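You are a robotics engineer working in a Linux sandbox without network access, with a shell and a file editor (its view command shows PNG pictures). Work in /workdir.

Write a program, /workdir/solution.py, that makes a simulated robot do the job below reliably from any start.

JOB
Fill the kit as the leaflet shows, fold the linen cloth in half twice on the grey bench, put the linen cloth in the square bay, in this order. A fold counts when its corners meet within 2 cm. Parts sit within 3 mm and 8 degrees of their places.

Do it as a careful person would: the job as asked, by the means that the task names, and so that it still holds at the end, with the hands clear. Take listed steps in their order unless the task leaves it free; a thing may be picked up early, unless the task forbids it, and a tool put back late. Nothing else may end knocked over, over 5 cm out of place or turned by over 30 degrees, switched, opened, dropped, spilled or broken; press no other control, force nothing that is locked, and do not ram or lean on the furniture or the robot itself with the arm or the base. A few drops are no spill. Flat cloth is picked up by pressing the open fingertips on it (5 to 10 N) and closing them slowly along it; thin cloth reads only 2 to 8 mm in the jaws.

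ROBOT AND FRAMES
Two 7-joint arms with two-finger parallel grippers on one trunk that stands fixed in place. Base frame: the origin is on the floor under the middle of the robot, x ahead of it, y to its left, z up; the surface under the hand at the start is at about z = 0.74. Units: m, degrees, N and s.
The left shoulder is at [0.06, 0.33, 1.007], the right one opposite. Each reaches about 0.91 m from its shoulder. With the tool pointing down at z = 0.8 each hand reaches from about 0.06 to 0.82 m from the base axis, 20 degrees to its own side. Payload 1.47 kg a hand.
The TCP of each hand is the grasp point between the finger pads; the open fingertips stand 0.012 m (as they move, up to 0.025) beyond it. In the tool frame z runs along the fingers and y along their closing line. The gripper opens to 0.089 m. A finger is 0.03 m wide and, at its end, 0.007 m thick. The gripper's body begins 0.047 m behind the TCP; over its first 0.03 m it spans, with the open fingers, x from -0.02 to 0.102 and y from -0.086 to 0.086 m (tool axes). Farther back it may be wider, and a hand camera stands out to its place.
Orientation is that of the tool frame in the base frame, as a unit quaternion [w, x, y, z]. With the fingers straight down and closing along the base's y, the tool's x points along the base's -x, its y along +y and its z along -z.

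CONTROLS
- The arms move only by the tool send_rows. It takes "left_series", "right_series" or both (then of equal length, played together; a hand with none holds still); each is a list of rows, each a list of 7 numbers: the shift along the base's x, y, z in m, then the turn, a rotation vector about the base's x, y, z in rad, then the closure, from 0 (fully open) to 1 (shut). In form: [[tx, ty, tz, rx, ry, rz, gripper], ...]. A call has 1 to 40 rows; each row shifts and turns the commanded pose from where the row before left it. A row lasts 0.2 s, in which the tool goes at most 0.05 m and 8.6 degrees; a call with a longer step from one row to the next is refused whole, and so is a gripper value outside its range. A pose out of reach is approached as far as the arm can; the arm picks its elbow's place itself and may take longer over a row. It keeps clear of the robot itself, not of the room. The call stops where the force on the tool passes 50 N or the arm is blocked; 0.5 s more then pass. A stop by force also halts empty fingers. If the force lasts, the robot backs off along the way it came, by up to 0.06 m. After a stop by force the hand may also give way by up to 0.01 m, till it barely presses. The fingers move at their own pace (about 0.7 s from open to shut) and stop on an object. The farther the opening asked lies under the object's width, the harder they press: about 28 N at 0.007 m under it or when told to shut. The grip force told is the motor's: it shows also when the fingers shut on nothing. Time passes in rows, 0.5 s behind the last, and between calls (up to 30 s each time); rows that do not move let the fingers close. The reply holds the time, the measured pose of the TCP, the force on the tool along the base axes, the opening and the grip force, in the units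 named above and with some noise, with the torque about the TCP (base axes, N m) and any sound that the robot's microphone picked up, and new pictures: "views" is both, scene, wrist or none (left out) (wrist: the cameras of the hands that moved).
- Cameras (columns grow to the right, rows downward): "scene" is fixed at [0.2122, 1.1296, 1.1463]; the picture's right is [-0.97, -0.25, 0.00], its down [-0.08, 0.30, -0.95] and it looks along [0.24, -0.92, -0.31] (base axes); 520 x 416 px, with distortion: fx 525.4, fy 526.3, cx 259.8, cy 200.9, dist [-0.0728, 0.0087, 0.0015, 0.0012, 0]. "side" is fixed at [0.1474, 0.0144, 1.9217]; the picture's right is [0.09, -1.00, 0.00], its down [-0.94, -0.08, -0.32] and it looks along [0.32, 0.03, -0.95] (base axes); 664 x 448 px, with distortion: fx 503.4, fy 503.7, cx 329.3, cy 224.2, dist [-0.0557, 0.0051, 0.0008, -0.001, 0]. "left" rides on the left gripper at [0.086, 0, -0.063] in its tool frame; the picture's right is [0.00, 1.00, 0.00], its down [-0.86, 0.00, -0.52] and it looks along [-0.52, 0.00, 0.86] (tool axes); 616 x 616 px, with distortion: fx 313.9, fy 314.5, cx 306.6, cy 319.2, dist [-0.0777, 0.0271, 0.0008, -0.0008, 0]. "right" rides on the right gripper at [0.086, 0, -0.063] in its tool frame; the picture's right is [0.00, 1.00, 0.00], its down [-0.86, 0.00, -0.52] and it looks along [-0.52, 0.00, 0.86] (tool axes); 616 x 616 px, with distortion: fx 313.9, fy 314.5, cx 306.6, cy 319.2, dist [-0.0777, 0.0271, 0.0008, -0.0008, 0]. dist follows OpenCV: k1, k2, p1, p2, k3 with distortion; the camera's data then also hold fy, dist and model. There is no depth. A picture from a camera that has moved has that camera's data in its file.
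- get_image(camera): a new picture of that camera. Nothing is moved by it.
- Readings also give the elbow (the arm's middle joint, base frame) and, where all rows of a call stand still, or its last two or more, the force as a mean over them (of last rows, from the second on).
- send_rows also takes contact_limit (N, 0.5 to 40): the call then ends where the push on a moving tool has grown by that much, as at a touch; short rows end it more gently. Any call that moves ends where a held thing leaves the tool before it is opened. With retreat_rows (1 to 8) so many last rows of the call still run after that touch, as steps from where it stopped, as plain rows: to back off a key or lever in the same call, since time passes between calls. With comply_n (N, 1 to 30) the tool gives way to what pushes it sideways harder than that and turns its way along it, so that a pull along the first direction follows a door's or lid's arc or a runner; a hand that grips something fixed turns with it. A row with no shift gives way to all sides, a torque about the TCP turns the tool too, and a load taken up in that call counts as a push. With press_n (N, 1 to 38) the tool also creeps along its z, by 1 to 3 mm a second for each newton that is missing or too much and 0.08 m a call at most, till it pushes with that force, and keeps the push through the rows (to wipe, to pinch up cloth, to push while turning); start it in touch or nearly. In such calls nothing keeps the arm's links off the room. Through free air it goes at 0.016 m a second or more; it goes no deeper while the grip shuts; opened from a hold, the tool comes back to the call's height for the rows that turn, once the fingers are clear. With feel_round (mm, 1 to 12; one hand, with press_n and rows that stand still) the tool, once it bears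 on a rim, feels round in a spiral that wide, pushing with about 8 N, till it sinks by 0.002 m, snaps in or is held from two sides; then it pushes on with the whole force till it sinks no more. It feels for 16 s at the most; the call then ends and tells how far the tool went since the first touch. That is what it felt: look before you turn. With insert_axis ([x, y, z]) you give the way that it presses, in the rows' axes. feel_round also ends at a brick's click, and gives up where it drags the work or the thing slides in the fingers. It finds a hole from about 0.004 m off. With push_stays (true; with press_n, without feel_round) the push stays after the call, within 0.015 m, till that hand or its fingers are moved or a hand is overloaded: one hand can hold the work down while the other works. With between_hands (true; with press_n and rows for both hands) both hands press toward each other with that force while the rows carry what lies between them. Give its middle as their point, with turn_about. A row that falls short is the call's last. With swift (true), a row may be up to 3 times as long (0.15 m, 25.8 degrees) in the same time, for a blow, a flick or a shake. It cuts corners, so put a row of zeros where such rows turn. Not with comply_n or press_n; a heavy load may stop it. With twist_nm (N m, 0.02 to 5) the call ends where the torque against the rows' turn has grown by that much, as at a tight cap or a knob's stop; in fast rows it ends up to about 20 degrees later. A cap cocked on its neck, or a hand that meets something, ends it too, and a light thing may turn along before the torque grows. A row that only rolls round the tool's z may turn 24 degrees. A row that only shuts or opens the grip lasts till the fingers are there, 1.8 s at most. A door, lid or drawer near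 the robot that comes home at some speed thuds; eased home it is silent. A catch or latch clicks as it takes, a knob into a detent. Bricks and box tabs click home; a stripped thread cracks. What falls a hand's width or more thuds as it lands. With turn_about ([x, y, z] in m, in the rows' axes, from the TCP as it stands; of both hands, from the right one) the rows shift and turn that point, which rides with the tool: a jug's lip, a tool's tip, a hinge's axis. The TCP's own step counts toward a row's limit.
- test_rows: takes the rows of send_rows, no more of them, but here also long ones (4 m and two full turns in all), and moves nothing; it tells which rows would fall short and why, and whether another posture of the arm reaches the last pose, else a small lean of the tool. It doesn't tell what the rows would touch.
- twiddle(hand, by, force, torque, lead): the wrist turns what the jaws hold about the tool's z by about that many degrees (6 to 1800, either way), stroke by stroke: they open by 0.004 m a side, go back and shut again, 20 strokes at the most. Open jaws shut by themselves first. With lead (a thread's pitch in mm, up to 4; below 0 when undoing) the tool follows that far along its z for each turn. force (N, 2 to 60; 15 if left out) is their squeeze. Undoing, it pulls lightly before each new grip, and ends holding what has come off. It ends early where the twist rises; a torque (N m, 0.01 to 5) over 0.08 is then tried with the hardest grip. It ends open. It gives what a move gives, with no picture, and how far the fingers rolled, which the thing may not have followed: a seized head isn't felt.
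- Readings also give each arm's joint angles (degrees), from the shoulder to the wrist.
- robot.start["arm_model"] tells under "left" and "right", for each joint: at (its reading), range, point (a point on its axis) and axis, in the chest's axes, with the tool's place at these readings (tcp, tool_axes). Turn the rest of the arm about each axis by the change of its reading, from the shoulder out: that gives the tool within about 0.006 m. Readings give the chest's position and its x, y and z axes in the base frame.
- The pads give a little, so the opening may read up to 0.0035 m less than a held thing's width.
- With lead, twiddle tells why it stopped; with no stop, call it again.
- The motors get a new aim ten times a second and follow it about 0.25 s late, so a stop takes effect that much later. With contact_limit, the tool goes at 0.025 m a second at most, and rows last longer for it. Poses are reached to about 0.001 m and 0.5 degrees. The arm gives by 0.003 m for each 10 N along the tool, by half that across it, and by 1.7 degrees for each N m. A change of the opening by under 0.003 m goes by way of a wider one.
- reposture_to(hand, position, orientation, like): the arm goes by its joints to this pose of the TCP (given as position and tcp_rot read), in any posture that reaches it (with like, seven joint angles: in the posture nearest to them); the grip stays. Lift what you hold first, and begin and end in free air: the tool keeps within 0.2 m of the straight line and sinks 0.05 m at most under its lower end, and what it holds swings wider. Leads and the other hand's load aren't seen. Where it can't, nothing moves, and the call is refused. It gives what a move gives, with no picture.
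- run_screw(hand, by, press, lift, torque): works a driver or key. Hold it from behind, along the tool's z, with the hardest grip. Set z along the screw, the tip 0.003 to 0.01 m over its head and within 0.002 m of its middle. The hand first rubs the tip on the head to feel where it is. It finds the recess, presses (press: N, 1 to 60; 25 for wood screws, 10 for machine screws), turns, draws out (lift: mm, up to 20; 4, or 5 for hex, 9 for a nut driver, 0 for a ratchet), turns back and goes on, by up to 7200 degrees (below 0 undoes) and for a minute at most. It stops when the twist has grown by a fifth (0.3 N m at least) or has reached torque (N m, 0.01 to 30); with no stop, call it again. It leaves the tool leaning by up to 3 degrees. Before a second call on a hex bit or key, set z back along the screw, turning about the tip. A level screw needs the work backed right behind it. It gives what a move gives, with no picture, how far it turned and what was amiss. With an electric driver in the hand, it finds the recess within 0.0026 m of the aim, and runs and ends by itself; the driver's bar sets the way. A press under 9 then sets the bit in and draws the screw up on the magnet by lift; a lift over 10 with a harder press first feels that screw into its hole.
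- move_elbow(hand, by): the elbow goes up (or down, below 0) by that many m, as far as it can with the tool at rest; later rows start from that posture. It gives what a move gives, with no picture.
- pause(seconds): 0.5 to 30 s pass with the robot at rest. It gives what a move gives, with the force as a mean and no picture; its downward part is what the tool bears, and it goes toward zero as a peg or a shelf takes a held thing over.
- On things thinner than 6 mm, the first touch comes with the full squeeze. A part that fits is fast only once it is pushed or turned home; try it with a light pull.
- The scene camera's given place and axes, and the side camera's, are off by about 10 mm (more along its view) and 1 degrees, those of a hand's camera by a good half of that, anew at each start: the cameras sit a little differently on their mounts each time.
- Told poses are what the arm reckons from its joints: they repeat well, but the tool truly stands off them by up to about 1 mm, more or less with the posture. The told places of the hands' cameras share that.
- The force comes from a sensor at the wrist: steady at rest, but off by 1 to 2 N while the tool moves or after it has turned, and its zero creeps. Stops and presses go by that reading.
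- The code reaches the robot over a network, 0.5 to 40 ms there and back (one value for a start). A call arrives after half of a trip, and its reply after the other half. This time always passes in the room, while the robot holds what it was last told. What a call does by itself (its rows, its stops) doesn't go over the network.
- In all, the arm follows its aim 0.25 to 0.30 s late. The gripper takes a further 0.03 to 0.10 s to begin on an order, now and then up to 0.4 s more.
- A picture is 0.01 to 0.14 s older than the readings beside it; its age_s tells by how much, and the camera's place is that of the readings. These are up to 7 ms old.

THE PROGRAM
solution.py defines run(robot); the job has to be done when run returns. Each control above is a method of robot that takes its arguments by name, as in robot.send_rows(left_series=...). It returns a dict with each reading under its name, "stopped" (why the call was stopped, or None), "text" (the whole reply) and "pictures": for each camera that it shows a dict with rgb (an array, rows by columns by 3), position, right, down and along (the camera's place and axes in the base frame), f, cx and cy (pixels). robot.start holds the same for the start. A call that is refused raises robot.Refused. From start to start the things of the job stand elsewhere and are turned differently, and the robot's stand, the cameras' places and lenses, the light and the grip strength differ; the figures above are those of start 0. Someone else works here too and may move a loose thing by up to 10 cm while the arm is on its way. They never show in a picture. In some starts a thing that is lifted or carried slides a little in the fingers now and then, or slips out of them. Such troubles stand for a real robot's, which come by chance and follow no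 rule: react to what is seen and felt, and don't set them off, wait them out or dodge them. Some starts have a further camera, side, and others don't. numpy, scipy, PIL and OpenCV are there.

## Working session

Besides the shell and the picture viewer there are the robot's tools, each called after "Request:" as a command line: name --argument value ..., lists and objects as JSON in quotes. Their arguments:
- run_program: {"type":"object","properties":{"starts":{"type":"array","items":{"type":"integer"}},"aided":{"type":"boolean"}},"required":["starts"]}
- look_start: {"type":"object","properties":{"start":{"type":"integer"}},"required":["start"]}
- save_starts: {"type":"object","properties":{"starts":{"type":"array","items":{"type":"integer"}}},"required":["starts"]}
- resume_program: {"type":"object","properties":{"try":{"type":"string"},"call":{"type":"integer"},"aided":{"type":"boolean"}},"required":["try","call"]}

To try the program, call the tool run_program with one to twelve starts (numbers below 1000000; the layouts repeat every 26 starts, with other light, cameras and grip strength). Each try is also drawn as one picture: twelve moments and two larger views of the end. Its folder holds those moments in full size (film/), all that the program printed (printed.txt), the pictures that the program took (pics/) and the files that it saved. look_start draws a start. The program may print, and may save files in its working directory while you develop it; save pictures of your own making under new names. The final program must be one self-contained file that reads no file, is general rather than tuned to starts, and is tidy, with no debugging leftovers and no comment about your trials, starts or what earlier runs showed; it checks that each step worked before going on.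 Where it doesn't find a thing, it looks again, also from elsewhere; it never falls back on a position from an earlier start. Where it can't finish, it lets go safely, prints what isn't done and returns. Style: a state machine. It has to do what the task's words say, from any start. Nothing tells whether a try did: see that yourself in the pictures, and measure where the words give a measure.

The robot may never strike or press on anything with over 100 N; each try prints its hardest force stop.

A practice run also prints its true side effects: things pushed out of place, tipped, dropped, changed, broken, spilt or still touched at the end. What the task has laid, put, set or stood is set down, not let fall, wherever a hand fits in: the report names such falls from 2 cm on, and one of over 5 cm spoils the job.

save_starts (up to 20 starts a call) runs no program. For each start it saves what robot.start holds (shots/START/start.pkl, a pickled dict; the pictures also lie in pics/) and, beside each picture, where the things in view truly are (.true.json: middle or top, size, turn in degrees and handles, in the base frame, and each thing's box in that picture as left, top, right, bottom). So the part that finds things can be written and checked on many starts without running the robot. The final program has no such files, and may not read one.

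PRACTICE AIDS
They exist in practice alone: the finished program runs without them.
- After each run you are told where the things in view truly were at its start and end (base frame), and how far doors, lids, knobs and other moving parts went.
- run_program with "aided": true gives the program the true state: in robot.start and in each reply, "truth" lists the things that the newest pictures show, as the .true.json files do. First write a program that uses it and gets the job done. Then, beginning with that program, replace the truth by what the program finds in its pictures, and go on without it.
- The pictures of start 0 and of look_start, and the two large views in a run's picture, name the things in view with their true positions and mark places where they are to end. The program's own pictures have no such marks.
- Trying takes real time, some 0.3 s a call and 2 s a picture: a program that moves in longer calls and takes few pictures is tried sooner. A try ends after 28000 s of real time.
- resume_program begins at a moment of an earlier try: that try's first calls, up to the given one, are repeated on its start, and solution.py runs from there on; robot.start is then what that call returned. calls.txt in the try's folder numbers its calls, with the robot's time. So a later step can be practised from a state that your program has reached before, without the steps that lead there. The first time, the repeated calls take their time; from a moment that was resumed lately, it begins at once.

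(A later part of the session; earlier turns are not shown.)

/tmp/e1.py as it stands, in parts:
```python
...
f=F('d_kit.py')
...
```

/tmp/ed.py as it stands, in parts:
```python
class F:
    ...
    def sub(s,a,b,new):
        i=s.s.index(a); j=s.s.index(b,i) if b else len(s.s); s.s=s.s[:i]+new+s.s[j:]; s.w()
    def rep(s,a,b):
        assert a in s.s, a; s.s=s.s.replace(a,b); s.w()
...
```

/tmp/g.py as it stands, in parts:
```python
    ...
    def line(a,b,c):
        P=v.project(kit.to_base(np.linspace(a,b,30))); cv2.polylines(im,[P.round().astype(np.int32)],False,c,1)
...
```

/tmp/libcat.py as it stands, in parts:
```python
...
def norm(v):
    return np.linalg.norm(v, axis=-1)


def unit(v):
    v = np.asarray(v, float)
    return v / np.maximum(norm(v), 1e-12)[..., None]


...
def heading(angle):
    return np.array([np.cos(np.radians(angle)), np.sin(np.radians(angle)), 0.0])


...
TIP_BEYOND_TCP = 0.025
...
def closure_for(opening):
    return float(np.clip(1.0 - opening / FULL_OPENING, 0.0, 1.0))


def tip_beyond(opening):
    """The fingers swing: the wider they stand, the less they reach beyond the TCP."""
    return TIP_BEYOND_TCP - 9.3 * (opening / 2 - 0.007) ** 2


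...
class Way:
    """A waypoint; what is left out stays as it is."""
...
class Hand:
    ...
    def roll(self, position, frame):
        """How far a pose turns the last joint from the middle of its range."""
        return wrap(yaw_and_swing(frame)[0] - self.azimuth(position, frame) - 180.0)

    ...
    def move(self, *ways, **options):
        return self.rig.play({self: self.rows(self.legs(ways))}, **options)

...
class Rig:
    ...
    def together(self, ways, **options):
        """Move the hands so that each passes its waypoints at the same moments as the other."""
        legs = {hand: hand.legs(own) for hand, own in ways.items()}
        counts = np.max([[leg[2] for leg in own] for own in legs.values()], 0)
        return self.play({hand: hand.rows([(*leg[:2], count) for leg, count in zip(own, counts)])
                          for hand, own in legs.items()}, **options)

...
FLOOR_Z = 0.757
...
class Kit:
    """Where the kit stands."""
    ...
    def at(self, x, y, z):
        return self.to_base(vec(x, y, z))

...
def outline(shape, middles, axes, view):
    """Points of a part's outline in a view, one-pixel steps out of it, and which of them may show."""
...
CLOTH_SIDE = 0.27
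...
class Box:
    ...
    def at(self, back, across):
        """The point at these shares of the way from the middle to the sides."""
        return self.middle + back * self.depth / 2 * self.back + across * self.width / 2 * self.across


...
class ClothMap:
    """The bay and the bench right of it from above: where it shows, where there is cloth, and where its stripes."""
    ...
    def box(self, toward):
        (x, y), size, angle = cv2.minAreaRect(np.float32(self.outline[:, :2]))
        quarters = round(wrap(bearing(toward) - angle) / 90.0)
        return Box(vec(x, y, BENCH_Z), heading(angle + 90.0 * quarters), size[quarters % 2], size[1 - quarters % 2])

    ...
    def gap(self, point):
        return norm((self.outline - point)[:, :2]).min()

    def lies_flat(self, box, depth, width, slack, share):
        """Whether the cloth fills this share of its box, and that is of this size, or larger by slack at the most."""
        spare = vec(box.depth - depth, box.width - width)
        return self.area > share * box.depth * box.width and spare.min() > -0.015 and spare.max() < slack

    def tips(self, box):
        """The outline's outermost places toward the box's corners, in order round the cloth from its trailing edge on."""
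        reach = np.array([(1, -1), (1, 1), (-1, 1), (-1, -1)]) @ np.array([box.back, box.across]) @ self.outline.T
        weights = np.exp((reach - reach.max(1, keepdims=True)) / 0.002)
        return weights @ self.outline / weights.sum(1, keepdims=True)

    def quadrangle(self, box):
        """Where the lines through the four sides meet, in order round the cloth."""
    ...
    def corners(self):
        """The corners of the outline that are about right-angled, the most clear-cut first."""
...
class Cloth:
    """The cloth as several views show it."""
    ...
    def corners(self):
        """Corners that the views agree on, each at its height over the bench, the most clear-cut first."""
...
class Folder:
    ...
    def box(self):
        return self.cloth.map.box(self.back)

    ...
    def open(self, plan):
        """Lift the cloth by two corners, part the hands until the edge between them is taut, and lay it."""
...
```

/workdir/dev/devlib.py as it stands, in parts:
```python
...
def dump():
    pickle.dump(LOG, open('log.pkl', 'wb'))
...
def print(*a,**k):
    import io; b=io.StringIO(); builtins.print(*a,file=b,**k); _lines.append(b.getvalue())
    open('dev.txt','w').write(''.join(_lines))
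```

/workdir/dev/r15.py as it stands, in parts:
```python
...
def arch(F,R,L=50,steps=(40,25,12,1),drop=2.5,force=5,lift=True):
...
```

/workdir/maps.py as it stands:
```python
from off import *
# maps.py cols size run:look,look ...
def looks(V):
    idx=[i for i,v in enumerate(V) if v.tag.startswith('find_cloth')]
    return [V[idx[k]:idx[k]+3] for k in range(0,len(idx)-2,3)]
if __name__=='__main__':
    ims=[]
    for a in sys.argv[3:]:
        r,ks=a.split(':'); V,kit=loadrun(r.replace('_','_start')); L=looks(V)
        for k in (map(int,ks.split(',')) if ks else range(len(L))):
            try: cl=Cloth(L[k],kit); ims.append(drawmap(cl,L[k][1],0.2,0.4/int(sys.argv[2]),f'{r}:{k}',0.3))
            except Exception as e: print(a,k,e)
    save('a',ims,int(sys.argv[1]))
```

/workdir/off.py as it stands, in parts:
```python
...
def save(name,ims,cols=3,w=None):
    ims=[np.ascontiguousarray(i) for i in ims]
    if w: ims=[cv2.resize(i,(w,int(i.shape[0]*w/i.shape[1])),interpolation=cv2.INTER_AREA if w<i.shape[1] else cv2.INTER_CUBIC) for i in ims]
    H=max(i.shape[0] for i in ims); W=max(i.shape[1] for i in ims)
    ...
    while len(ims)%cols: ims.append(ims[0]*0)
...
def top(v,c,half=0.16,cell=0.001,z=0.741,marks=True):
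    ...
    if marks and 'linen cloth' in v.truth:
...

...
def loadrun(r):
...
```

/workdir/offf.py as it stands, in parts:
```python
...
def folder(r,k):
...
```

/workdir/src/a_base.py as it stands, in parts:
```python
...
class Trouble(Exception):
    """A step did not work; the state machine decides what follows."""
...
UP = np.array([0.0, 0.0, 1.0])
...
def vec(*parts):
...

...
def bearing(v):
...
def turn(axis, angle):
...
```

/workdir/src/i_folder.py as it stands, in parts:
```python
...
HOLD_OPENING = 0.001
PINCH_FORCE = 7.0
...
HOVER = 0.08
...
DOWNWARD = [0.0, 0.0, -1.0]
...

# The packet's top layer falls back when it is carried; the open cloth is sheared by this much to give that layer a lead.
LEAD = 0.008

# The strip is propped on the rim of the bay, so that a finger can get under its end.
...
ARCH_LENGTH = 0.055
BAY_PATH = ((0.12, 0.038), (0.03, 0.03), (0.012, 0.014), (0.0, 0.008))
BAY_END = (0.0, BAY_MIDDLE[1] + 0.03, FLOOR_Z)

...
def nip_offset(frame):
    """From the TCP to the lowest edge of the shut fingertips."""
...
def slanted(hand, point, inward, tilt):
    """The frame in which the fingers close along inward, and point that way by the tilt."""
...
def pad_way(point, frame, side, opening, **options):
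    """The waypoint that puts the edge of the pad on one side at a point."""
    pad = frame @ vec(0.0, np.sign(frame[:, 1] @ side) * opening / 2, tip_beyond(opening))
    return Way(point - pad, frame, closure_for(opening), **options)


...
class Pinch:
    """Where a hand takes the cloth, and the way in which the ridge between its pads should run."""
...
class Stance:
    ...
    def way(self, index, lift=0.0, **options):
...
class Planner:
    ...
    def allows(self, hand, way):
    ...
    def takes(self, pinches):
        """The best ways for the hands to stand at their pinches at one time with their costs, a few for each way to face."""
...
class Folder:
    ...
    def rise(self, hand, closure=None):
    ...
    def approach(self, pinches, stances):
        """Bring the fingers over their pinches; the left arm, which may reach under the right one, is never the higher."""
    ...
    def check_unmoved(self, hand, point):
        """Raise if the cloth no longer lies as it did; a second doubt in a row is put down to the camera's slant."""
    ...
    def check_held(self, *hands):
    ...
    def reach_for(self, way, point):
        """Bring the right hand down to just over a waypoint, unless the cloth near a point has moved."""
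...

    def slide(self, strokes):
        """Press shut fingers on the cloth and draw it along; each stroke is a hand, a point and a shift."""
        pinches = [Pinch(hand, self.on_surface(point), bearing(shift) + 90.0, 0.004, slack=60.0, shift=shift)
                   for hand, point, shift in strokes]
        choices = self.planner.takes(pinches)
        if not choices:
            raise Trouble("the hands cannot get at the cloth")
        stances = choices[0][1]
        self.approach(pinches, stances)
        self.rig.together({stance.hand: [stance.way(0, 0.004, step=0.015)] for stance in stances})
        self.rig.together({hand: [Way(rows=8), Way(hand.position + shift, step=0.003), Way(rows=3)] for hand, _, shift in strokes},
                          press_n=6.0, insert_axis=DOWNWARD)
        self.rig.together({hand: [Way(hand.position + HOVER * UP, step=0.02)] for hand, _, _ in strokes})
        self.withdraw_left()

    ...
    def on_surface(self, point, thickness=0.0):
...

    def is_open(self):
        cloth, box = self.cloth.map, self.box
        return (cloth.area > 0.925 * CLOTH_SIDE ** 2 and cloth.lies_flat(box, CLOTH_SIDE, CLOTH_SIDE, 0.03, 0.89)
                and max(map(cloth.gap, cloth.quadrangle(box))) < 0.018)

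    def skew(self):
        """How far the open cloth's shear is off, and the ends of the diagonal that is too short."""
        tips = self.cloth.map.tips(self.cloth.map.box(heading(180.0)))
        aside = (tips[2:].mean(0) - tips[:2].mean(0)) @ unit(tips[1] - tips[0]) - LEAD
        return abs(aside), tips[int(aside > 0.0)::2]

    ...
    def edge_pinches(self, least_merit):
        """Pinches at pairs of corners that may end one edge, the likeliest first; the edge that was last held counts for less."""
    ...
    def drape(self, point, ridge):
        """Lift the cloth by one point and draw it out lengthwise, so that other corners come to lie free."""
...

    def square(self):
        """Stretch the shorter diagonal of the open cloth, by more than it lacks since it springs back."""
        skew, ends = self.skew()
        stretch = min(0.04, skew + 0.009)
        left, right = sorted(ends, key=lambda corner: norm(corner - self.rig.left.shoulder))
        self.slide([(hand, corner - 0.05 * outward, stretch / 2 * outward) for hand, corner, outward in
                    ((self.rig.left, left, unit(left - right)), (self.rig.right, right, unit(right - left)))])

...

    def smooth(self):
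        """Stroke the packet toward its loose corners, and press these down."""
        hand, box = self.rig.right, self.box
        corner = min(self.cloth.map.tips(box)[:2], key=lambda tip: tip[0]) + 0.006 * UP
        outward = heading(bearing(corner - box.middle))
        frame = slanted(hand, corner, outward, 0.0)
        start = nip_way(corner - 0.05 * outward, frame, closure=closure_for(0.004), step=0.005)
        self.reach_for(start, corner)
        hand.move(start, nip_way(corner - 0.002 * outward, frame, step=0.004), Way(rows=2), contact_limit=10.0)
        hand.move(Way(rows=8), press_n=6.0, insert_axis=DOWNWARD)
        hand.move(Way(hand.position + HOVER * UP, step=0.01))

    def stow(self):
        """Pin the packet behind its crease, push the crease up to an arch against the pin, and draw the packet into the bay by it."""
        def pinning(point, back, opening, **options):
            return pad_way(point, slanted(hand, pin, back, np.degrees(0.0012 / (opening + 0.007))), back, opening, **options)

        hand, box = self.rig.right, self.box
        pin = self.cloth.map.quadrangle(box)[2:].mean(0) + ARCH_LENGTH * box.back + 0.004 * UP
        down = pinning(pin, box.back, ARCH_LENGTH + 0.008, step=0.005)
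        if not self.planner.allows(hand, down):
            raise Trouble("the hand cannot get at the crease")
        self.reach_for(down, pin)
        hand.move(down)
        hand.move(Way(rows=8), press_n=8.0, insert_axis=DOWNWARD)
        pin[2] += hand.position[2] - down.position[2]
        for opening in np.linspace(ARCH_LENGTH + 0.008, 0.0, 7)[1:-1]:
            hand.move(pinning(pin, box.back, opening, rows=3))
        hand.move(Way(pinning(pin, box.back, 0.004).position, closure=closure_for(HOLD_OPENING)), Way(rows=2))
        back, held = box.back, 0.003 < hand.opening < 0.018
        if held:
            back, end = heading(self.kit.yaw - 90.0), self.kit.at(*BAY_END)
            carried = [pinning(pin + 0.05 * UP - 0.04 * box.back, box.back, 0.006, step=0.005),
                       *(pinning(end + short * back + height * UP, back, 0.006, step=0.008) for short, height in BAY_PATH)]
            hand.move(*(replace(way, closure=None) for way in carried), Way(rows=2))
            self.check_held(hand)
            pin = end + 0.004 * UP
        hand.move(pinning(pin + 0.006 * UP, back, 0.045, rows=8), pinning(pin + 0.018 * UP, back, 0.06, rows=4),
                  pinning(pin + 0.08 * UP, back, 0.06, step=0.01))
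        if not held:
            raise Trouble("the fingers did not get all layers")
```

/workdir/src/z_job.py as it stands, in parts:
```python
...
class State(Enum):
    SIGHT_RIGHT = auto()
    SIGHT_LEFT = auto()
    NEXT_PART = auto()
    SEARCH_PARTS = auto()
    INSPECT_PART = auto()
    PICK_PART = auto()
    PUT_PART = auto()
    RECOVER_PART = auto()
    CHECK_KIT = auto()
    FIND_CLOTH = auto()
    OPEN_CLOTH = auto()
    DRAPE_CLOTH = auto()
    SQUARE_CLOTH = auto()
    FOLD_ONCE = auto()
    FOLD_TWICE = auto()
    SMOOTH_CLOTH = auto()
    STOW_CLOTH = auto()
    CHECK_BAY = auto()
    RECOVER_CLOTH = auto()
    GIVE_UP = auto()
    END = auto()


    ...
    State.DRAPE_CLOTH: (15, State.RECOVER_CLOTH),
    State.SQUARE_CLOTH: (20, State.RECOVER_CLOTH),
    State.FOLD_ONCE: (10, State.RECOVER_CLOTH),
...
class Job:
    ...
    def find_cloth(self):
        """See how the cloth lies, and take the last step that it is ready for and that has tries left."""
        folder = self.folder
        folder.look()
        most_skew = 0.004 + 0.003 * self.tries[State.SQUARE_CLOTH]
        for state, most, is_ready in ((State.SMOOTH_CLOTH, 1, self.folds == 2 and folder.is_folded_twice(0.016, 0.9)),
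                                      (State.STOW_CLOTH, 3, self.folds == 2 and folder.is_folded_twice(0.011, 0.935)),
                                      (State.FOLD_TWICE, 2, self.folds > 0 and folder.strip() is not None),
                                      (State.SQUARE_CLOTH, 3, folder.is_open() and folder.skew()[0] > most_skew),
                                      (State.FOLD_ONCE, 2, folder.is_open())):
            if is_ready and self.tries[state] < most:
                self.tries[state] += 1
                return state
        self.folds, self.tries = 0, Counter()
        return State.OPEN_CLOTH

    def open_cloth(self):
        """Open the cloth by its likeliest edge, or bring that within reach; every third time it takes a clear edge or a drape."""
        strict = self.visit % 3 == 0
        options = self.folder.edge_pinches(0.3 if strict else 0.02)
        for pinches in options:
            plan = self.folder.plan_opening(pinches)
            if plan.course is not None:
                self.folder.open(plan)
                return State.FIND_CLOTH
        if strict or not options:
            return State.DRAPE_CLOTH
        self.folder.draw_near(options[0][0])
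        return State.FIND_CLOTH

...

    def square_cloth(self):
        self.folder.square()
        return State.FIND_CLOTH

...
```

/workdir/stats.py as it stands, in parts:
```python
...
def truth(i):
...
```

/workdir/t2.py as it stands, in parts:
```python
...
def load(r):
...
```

```bash
cd /workdir && cat > t8.py <<'EOF'
from offf import *
import re
from multiprocessing import Pool
def one(r):
    try: V,kit=loadrun(r)
    except Exception: return []
    L=looks(V); out=[]; t=open(f'runs/{r}/dev.txt').read(); bs=re.findall(r' b(-?\d+) jaw',t); b=float(bs[0]) if bs else 180
    for k,W in enumerate(L):
        tr=W[-1].truth.get('linen cloth')
        if not tr or tr['lies_open']<0.7: continue
        m=Cloth(W,kit).map; out.append((r,k,b,m.cloth>0.5,m.shown,kit,np.array(tr['own_corners']),W[1]))
    return [(r,k,b,np.packbits(c),c.shape,kit.middle,kit.yaw,C,top(v,C.mean(0),0.19,0.002)) for r,k,b,c,s,kit,C,v in out]
if __name__=='__main__':
    R=[g.split('/')[-1] for g in sorted(glob.glob('/workdir/runs/11[13]_*')+glob.glob('/workdir/runs/108_*'))]
    with Pool(2) as Pl: D=sum(Pl.map(one,R),[])
    pickle.dump(D,open('/tmp/opens.pkl','wb')); print(len(D))
EOF
time ./py t8.py
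cat > t9.py <<'EOF'
from off import *
D=pickle.load(open('/tmp/opens.pkl','rb')); ims=[]
for r,k,b,c,sh,mid,yaw,C,im in D:
    c=np.unpackbits(c)[:sh[0]*sh[1]].reshape(sh).astype(np.float32); m=ClothMap(Kit(mid,yaw),c*0+1,c,c*0); box=m.box(heading(b))
    Q=m.quadrangle(box); g0=max(map(m.gap,Q)); sides=Q[2:]-Q[1::-1]; Q[2:]=Q[1::-1]+unit(sides)*np.maximum(norm(sides),0.274)[:,None]
    g=[m.gap(q) for q in Q]; a=m.area/CLOTH_SIDE**2; old=a>0.925 and m.lies_flat(box,CLOTH_SIDE,CLOTH_SIDE,0.03,0.89) and g0<0.018
    sl=norm(C-np.roll(C,1,0))
    if a>0.78 and (not old or max(g)>0.012 or sl.min()<0.255):
        im=im.copy(); f=lambda p:(int((C.mean(0)[1]+0.19-p[1])/0.002),int((C.mean(0)[0]+0.19-p[0])/0.002))
        q=Q[np.argmax(g)]; cv2.line(im,f(q),f(m.outline[norm(m.outline-q).argmin()]),(0,255,0),2)
        cv2.putText(im,f'{r[1:3]}_{r[9:]}:{k} a{a*100:.0f} f{m.area/box.depth/box.width*100:.0f} {"OK" if old else ""}',(2,12),0,0.4,(255,255,255),1)
        cv2.putText(im,f'{box.depth*1000:.0f}x{box.width*1000:.0f} g{max(g)*1000:.0f} t{sl.min()*1000:.0f}',(2,186),0,0.45,(255,255,255),1); ims.append(im)
print(len(ims)); save('a',ims,8)
EOF
./py t9.py
```

```text
114
94
real	0m59.310s
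user	1m44.919s
sys	0m8.019s
```

View /workdir/v/a.png

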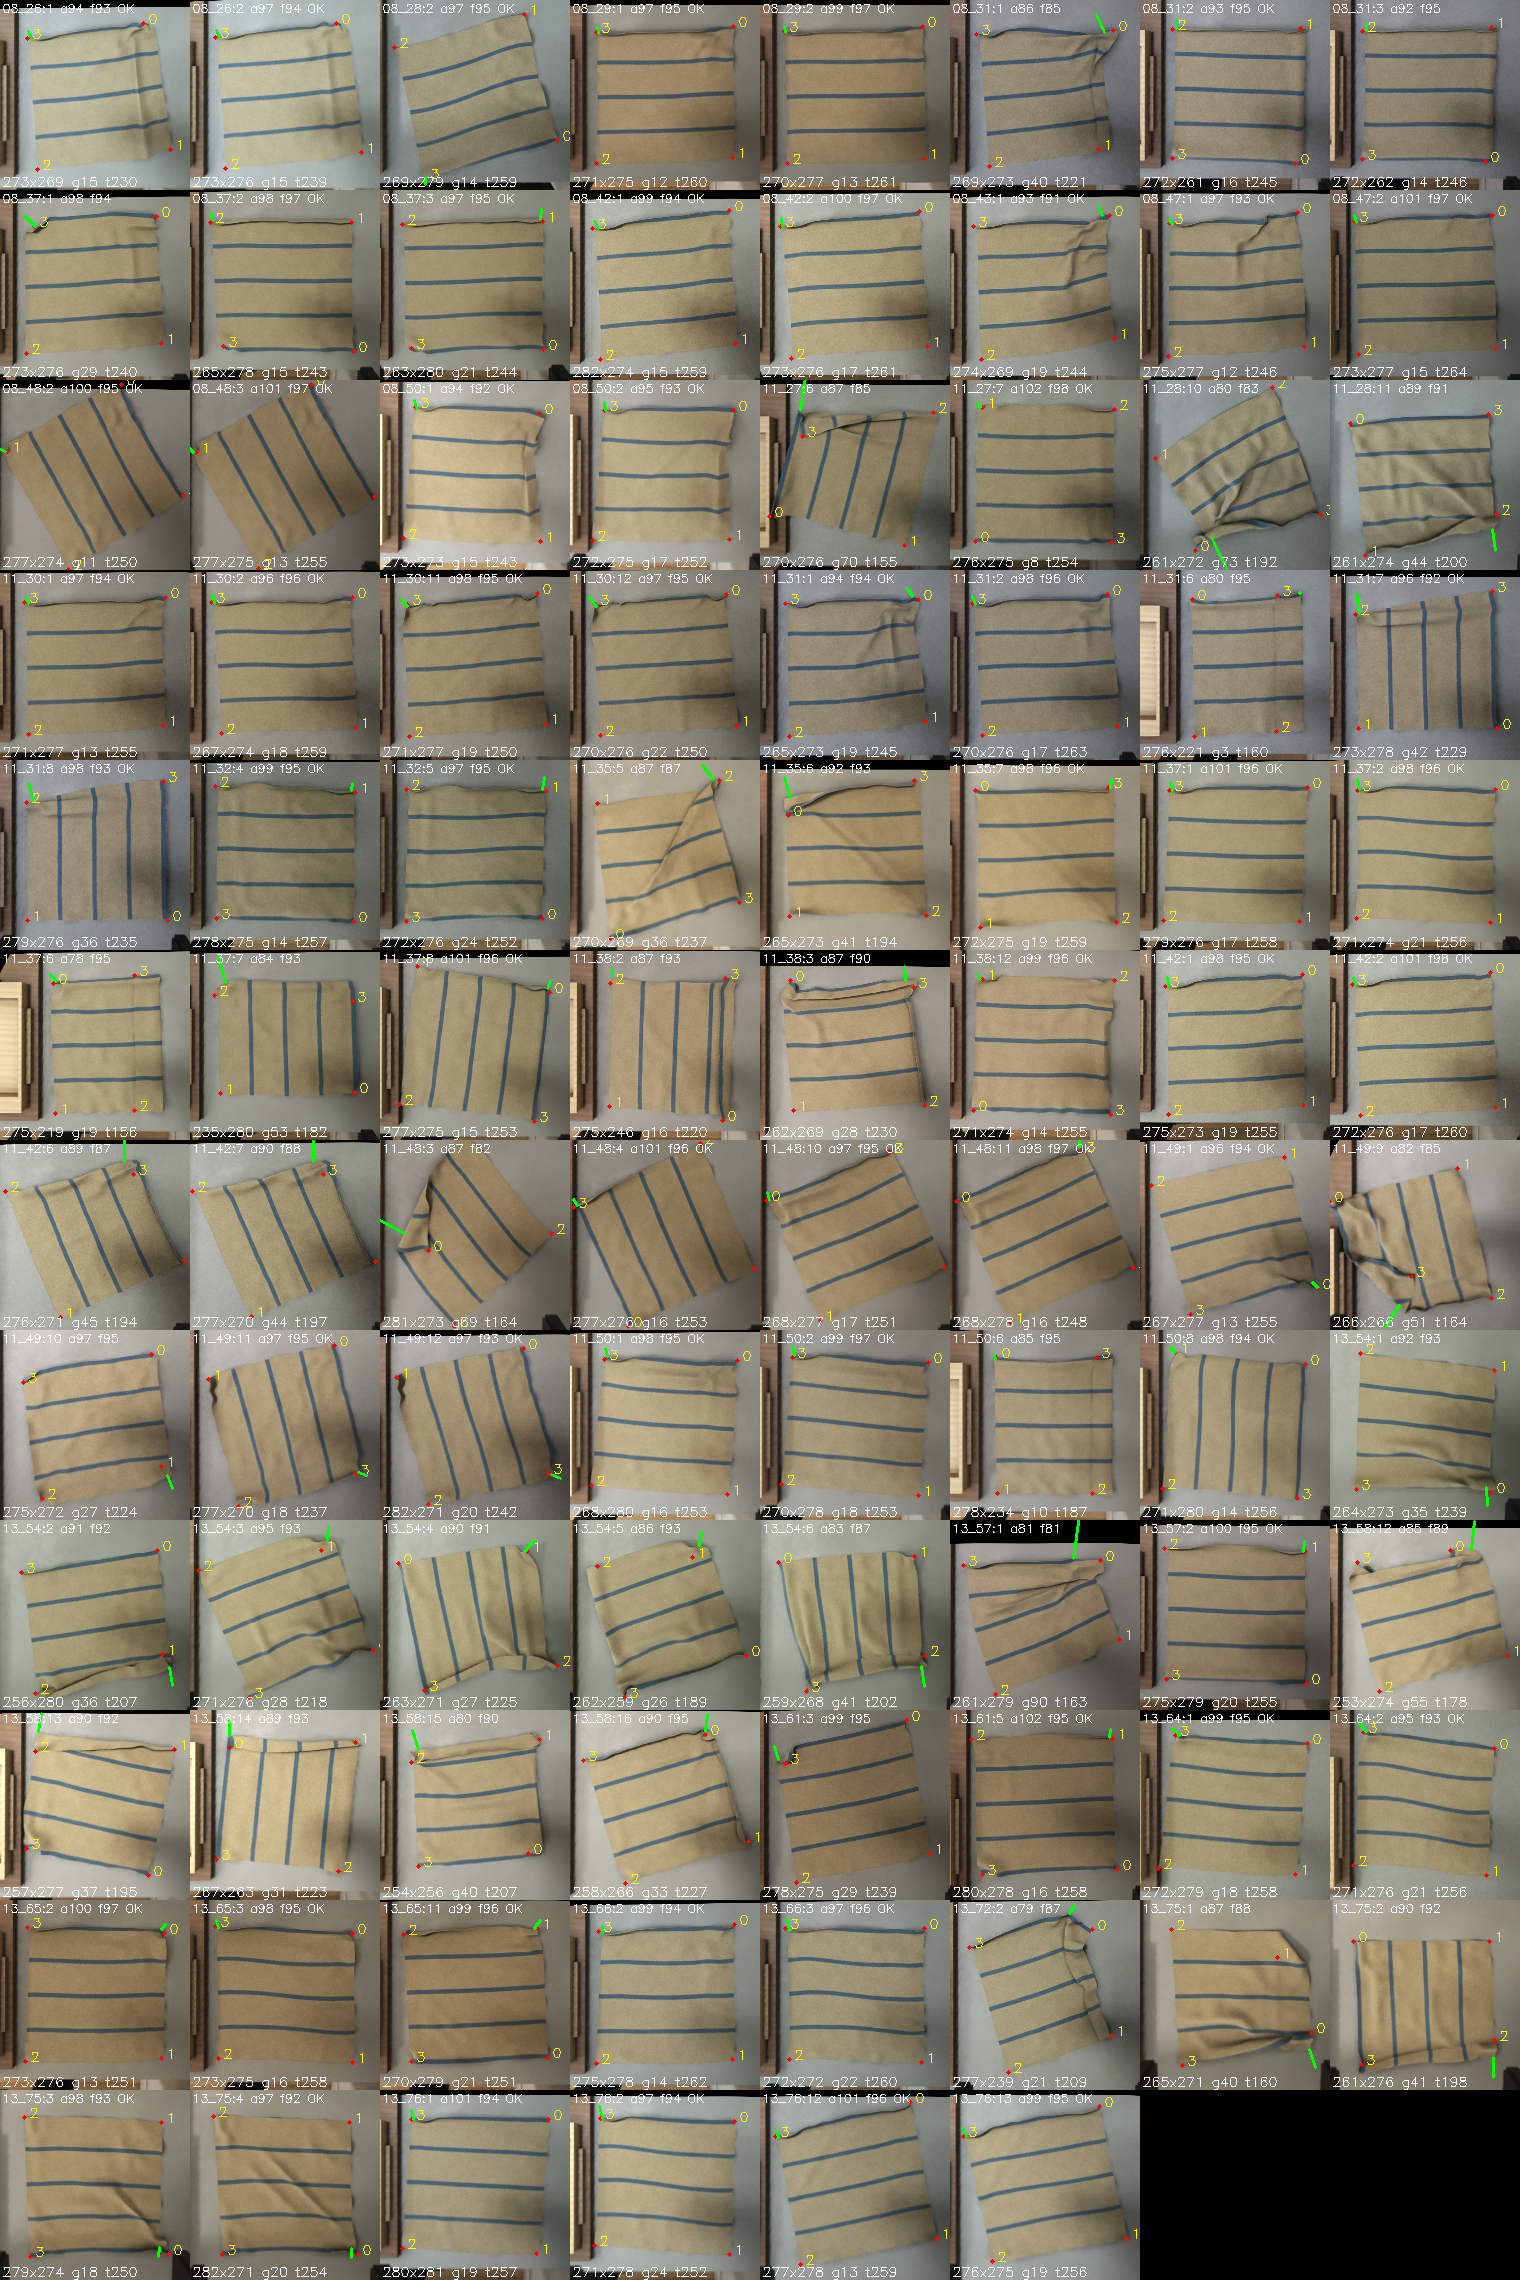

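```bash
cd /workdir && cat > /tmp/e3.py <<'EOF'
from ed import F
f=F('i_folder.py')
f.rep('''# The packet's top layer falls back when it is carried; the open cloth is sheared by this much to give that layer a lead.
LEAD = 0.008
''','''# A corner that has been pinched stays curled, which makes the open cloth look sheared by this much.
CURL = 0.004
''')
f.rep('- LEAD','- CURL')
f.rep('BAY_MIDDLE[1] + 0.03, FLOOR_Z)','BAY_MIDDLE[1] + 0.022, FLOOR_Z)')
f.rep('''    pad = frame @ vec(0.0, np.sign(frame[:, 1] @ side) * opening / 2, tip_beyond(opening))
    return Way(point - pad, frame, closure_for(opening), **options)
''','''    pad = nip_offset(frame) + frame @ vec(0.0, np.sign(frame[:, 1] @ side) * opening / 2, tip_beyond(opening) - TIP_BEYOND_TCP)
    return Way(point - pad, frame, closure_for(opening), **options)


def pinning(point, level, opening, onward, rise, **options):
    """The waypoint that tilts a level frame so that one pad's edge is at a point, and the other lies onward and higher by the rise."""
    frame = turn(np.cross(onward, UP), np.degrees(rise / (opening + 0.007))) @ level
    return pad_way(point, frame, -onward, opening, **options)
''')
f.sub('    def slide(self, strokes):','        self.rig.together({stance.hand: [stance.way(0, 0.004','''    def hover_over(self, pinches):
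        """Bring the hands over their pinches in the best stances, and give these."""
        choices = self.planner.takes(pinches)
        if not choices:
            raise Trouble("the hands cannot get at the cloth")
        self.approach(pinches, choices[0][1])
        return choices[0][1]

    def pin(self, way):
        """Bring the right hand down to a waypoint and press on; gives how much farther it went."""
        hand = self.rig.right
        hand.move(way)
        hand.move(Way(rows=8), press_n=PINCH_FORCE, insert_axis=DOWNWARD)
        return (hand.position - way.position) * UP

    def iron(self, point, level, length, onward, rise):
        """Pin the cloth with one finger of the right hand, slide the other this far onward, and press with that one."""
        hand = self.rig.right
        hand.move(pinning(point + 0.05 * UP, level, 0.008, onward, rise, rows=4))
        point = point + self.pin(pinning(point, level, 0.008, onward, rise, step=0.008))
        for opening in np.linspace(0.008, length, 6)[1:]:
            hand.move(pinning(point, level, opening, onward, rise, rows=3))
        hand.move(pinning(point, level, length, onward, -0.001, rows=6), Way(rows=4), press_n=6.0, insert_axis=DOWNWARD)
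        hand.move(Way(hand.position + 0.015 * UP, step=0.004), Way(hand.position + HOVER * UP, step=0.01))

    def iron_on_bench(self, start, onward, length, rise):
        middle = self.on_surface(start + length / 2 * onward)
        stance, = self.hover_over([Pinch(self.rig.right, middle, bearing(onward) + 90.0, length, slack=15.0)])
        self.check_unmoved(stance.hand, middle)
        level = stance.ways[0].frame
        onward = level[:, 1] * np.sign(level[:, 1] @ onward)
        self.iron(middle - length / 2 * onward + 0.008 * UP, level, length, onward, rise)

    def slide(self, strokes):
        """Press shut fingers on the cloth and draw it along; each stroke is a hand, a point and a shift."""
        stances = self.hover_over([Pinch(hand, self.on_surface(point), bearing(shift) + 90.0, 0.004, slack=60.0, shift=shift)
                                   for hand, point, shift in strokes])
''')
f.sub('    def is_open(self):','    def skew(self):','''    def worst_corner(self):
        """If the cloth is about spread out: the gap at the corner that lies farthest off its place, that place, and the way to it."""
        cloth, box = self.cloth.map, self.box
        if cloth.area < 0.78 * CLOTH_SIDE ** 2 or max(box.depth, box.width) > CLOTH_SIDE + 0.03:
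            return np.inf, None, None
        places = cloth.quadrangle(box)
        for ends, starts in (([2, 3], [1, 0]), ([1, 2], [0, 3])):
            sides = places[ends] - places[starts]
            if ends == [2, 3] or box.width < CLOTH_SIDE - 0.015:
                places[ends] = places[starts] + unit(sides) * np.maximum(norm(sides), CLOTH_SIDE + 0.004)[:, None]
        place = max(places, key=cloth.gap)
        nearest = cloth.outline[norm(cloth.outline - place).argmin()]
        return cloth.gap(place), place, unit(unit(place - nearest) + 0.3 * unit(place - box.middle))

    def is_open(self):
        cloth, box = self.cloth.map, self.box
        return (cloth.area > 0.915 * CLOTH_SIDE ** 2 and cloth.lies_flat(box, CLOTH_SIDE, CLOTH_SIDE, 0.03, 0.89)
                and max(map(cloth.gap, cloth.quadrangle(box))) < 0.018 and self.worst_corner()[0] < 0.03)

''')
f.rep('''    def square(self):
''','''    def flatten(self):
        """Iron the worst corner toward its place, from behind where a flap that lies on top would end."""
        gap, place, outward = self.worst_corner()
        behind = max(0.065, 2.0 * gap + 0.022)
        self.iron_on_bench(place + 0.008 * unit(self.box.middle - place) - behind * outward, outward, min(behind, 0.084), 0.0007)

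    def square(self):
''')
f.sub('    def smooth(self):',None,'') if False else None
s=open('/workdir/src/i_folder.py').read()
s=s[:s.index('    def smooth(self):')]+'''    def smooth(self):
        """Iron the packet toward its loose corners."""
        corner = min(self.cloth.map.tips(self.box)[:2], key=lambda tip: tip[0])
        outward = unit(corner - self.box.middle)
        self.iron_on_bench(corner - 0.06 * outward, outward, 0.052, 0.002)

    def grip_crease(self):
        """Pin the packet behind its crease and push the crease up to an arch against the pin; gives the pin, frame and way onward."""
        hand, box, widest = self.rig.right, self.box, ARCH_LENGTH + 0.008
        point = self.cloth.map.quadrangle(box)[2:].mean(0) + ARCH_LENGTH * box.back + 0.004 * UP
        level, onward = slanted(hand, point, box.back, 0.0), -box.back
        down = pinning(point, level, widest, onward, -0.0012, step=0.005)
        if not self.planner.allows(hand, down):
            raise Trouble("the hand cannot get at the crease")
        self.reach_for(down, point)
        point += self.pin(down)
        for opening in np.linspace(widest, 0.0, 7)[1:-1]:
            hand.move(pinning(point, level, opening, onward, -0.0012, rows=3))
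        hand.move(Way(pinning(point, level, 0.004, onward, -0.0012).position, closure=closure_for(HOLD_OPENING)), Way(rows=2))
        return point, level, onward

    def free_crease(self, point, level, onward):
        """Open the fingers with the rear one pressed down, so that the layers behind it stay as they lie; then iron the arch."""
        hand = self.rig.right
        point = point + self.pin(replace(pinning(point, level, 0.006, onward, -0.0012), closure=None))
        for opening in np.linspace(0.006, ARCH_LENGTH + 0.008, 5)[1:]:
            hand.move(pinning(point, level, opening, onward, -0.0012, rows=3))
        hand.move(Way(hand.position + 0.015 * UP, step=0.004), Way(hand.position + 0.06 * UP, step=0.01))
        self.iron(point - 0.02 * onward + 0.006 * UP, level, 0.055, onward, 0.002)

    def stow(self):
        """Draw the packet into the bay by its crease."""
        hand, end, inward = self.rig.right, self.kit.at(*BAY_END), heading(self.kit.yaw + 90.0)
        point, level, onward = self.grip_crease()
        if not 0.003 < hand.opening < 0.018:
            self.free_crease(point + 0.003 * UP, level, onward)
            raise Trouble("the fingers did not get all layers")
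        squared = turn(UP, bearing(inward) - bearing(onward)) @ level
        ways = [pinning(point + 0.05 * UP + 0.04 * onward, level, 0.006, onward, -0.0012, step=0.005),
                *(pinning(end - short * inward + height * UP, squared, 0.006, inward, -0.0012, step=0.008) for short, height in BAY_PATH)]
        hand.move(*(replace(way, closure=None) for way in ways), Way(rows=2))
        self.check_held(hand)
        self.free_crease(end + BAY_PATH[-1][1] * UP, squared, inward)


'''
open('/workdir/src/i_folder.py','w').write(s)
f=F('z_job.py')
f.rep('    SQUARE_CLOTH = auto()\n','    FLATTEN_CLOTH = auto()\n    SQUARE_CLOTH = auto()\n')
f.rep('    State.SQUARE_CLOTH: (20,','    State.FLATTEN_CLOTH: (30, State.RECOVER_CLOTH),\n    State.SQUARE_CLOTH: (20,')
f.rep('''        most_skew = 0.004 + 0.003 * self.tries[State.SQUARE_CLOTH]
''','''        most_gap = 0.024 if self.tries else 0.017
        most_skew = 0.005 + 0.003 * self.tries[State.SQUARE_CLOTH]
''')
f.rep('''                                      (State.SQUARE_CLOTH, 3,''','''                                      (State.FLATTEN_CLOTH, 3, most_gap < folder.worst_corner()[0] < 0.06),
                                      (State.SQUARE_CLOTH, 3,''')
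f.rep('''    def square_cloth(self):''','''    def flatten_cloth(self):
        self.folder.flatten()
        return State.FIND_CLOTH

    def square_cloth(self):''')
f.rep('''        """Open the cloth by its likeliest edge, or bring that within reach; every third time it takes a clear edge or a drape."""
        strict = self.visit % 3 == 0
        options = self.folder.edge_pinches(0.3 if strict else 0.02)
        for pinches in options:
''','''        """Open the cloth by its likeliest edge, or draw that nearer if it is out of reach or has just been missed.

        Every third time it takes a clear edge, or else a drape."""
        strict, missed, self.failed = self.visit % 3 == 0, self.failed is State.OPEN_CLOTH, None
        options = self.folder.edge_pinches(0.3 if strict else 0.02)
        for pinches in () if missed else options:
''')
f.rep('''        if strict or not options:
''','''        if not options or (strict and not missed):
''')
EOF
PYTHONPATH=/tmp python3 /tmp/e3.py; cat /tmp/ed.py; sed -n '/def hover_over/,/def let_go/p' src/i_folder.py; cat dev/m1.py; cat src/a_base.py | sed -n 1,88p
```

```text
class F:
    def __init__(s,n): s.p='/workdir/'+(n if '/' in n else 'src/'+n); s.s=open(s.p).read()
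    def sub(s,a,b,new):
        i=s.s.index(a); j=s.s.index(b,i) if b else len(s.s); s.s=s.s[:i]+new+s.s[j:]; s.w()
    def rep(s,a,b):
        assert a in s.s, a; s.s=s.s.replace(a,b); s.w()
    def w(s): open(s.p,'w').write(s.s)
    def hover_over(self, pinches):
        """Bring the hands over their pinches in the best stances, and give these."""
        choices = self.planner.takes(pinches)
        if not choices:
            raise Trouble("the hands cannot get at the cloth")
        self.approach(pinches, choices[0][1])
        return choices[0][1]

    def pin(self, way):
        """Bring the right hand down to a waypoint and press on; gives how much farther it went."""
        hand = self.rig.right
        hand.move(way)
        hand.move(Way(rows=8), press_n=PINCH_FORCE, insert_axis=DOWNWARD)
        return (hand.position - way.position) * UP

    def iron(self, point, level, length, onward, rise):
        """Pin the cloth with one finger of the right hand, slide the other this far onward, and press with that one."""
        hand = self.rig.right
        hand.move(pinning(point + 0.05 * UP, level, 0.008, onward, rise, rows=4))
        point = point + self.pin(pinning(point, level, 0.008, onward, rise, step=0.008))
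        for opening in np.linspace(0.008, length, 6)[1:]:
            hand.move(pinning(point, level, opening, onward, rise, rows=3))
        hand.move(pinning(point, level, length, onward, -0.001, rows=6), Way(rows=4), press_n=6.0, insert_axis=DOWNWARD)
        hand.move(Way(hand.position + 0.015 * UP, step=0.004), Way(hand.position + HOVER * UP, step=0.01))

    def iron_on_bench(self, start, onward, length, rise):
        middle = self.on_surface(start + length / 2 * onward)
        stance, = self.hover_over([Pinch(self.rig.right, middle, bearing(onward) + 90.0, length, slack=15.0)])
        self.check_unmoved(stance.hand, middle)
        level = stance.ways[0].frame
        onward = level[:, 1] * np.sign(level[:, 1] @ onward)
        self.iron(middle - length / 2 * onward + 0.008 * UP, level, length, onward, rise)

    def slide(self, strokes):
        """Press shut fingers on the cloth and draw it along; each stroke is a hand, a point and a shift."""
        stances = self.hover_over([Pinch(hand, self.on_surface(point), bearing(shift) + 90.0, 0.004, slack=60.0, shift=shift)
                                   for hand, point, shift in strokes])
        self.rig.together({stance.hand: [stance.way(0, 0.004, step=0.015)] for stance in stances})
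        self.rig.together({hand: [Way(rows=8), Way(hand.position + shift, step=0.003), Way(rows=3)] for hand, _, shift in strokes},
                          press_n=6.0, insert_axis=DOWNWARD)
        self.rig.together({hand: [Way(hand.position + HOVER * UP, step=0.02)] for hand, _, _ in strokes})
        self.withdraw_left()

    def let_go(self):
_mv=Hand.move
def mv(h,*w,**k):
    r=_mv(h,*w,**k)
    if TAG[0]=='stow_cloth' and (len(w)>2 or (len(w)==2 and h.closure>0.98)): peek(h); print(f'   {h.opening*1000:.1f}',stack(heading(-90),0.741 if h.position[1]<JOB[0].folder.kit.middle[1]-0.2 else 0.758))
    return r
Hand.move=mv; JOB=[]
def prep(job):
    JOB.append(job); cloth_only(job,9)
    cb0=job.check_bay
    def cb():
        if job.folds==2: job.folder.is_stowed(job.folder.look_into_bay())
        return State.END
    job.check_bay=cb; job.give_up=lambda: State.END
    for s,n in ((State.FOLD_ONCE,1),(State.FOLD_TWICE,2),(State.STOW_CLOTH,1),(State.OPEN_CLOTH,4),(State.DRAPE_CLOTH,1)): RULES[s]=(n,RULES[s][1])
    for n in ('open_cloth','drape_cloth'):
        def w(f): return lambda: State.END if job.visits[State.FOLD_ONCE,None] else f()
        setattr(job,n,w(getattr(job,n)))
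def run(robot): main(robot,prep)
"""Fill the class kit, fold the linen cloth twice and lay it in the square bay.

The job runs as a state machine (class Job, at the end).  Everything is found
with the two hand cameras, which are first calibrated on the kit's pockets.
Lengths are in metres and angles in degrees unless a name says otherwise.
"""
import itertools
from collections import Counter
from contextlib import suppress
from dataclasses import dataclass, replace
from enum import Enum, auto
from functools import cached_property, lru_cache

import cv2
import numpy as np
from scipy import ndimage
from scipy.optimize import least_squares
from scipy.spatial.transform import Rotation


class Trouble(Exception):
    """A step did not work; the state machine decides what follows."""


# --------------------------------------------------------------------------
# Geometry
# --------------------------------------------------------------------------

UP = np.array([0.0, 0.0, 1.0])
TOOL_DOWN = np.diag([-1.0, 1.0, -1.0])


def vec(*parts):
    return np.hstack(parts).astype(float)


def norm(v):
    return np.linalg.norm(v, axis=-1)


def unit(v):
    v = np.asarray(v, float)
    return v / np.maximum(norm(v), 1e-12)[..., None]


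def wrap(angle):
    return (angle + 180.0) % 360.0 - 180.0


def bearing(v):
    return np.degrees(np.arctan2(v[..., 1], v[..., 0]))


def heading(angle):
    return np.array([np.cos(np.radians(angle)), np.sin(np.radians(angle)), 0.0])


def angle_between(a, b):
    return np.degrees(np.arccos(np.clip(unit(a) @ unit(b), -1.0, 1.0)))


def turn(axis, angle):
    return from_rotvec(unit(axis) * np.radians(angle))


def from_rotvec(v):
    return cv2.Rodrigues(np.asarray(v, float))[0]


def to_rotvec(matrix):
    return Rotation.from_matrix(matrix).as_rotvec()


def swing(a, b):
    """Rotation vector of the least turn that takes direction a to direction b."""
    return unit(np.cross(a, b)) * np.radians(angle_between(a, b))


def tool_frame(yaw, lean=0.0):
    """Fingers down with the camera toward -heading(yaw); lean tips them under the camera."""
    return turn(UP, yaw) @ turn([0, 1, 0], lean) @ TOOL_DOWN


def yaw_and_swing(frame):
    tip = swing(-UP, frame[:, 2])
    return bearing(-(from_rotvec(-tip) @ frame)[:, 0]), tip
```

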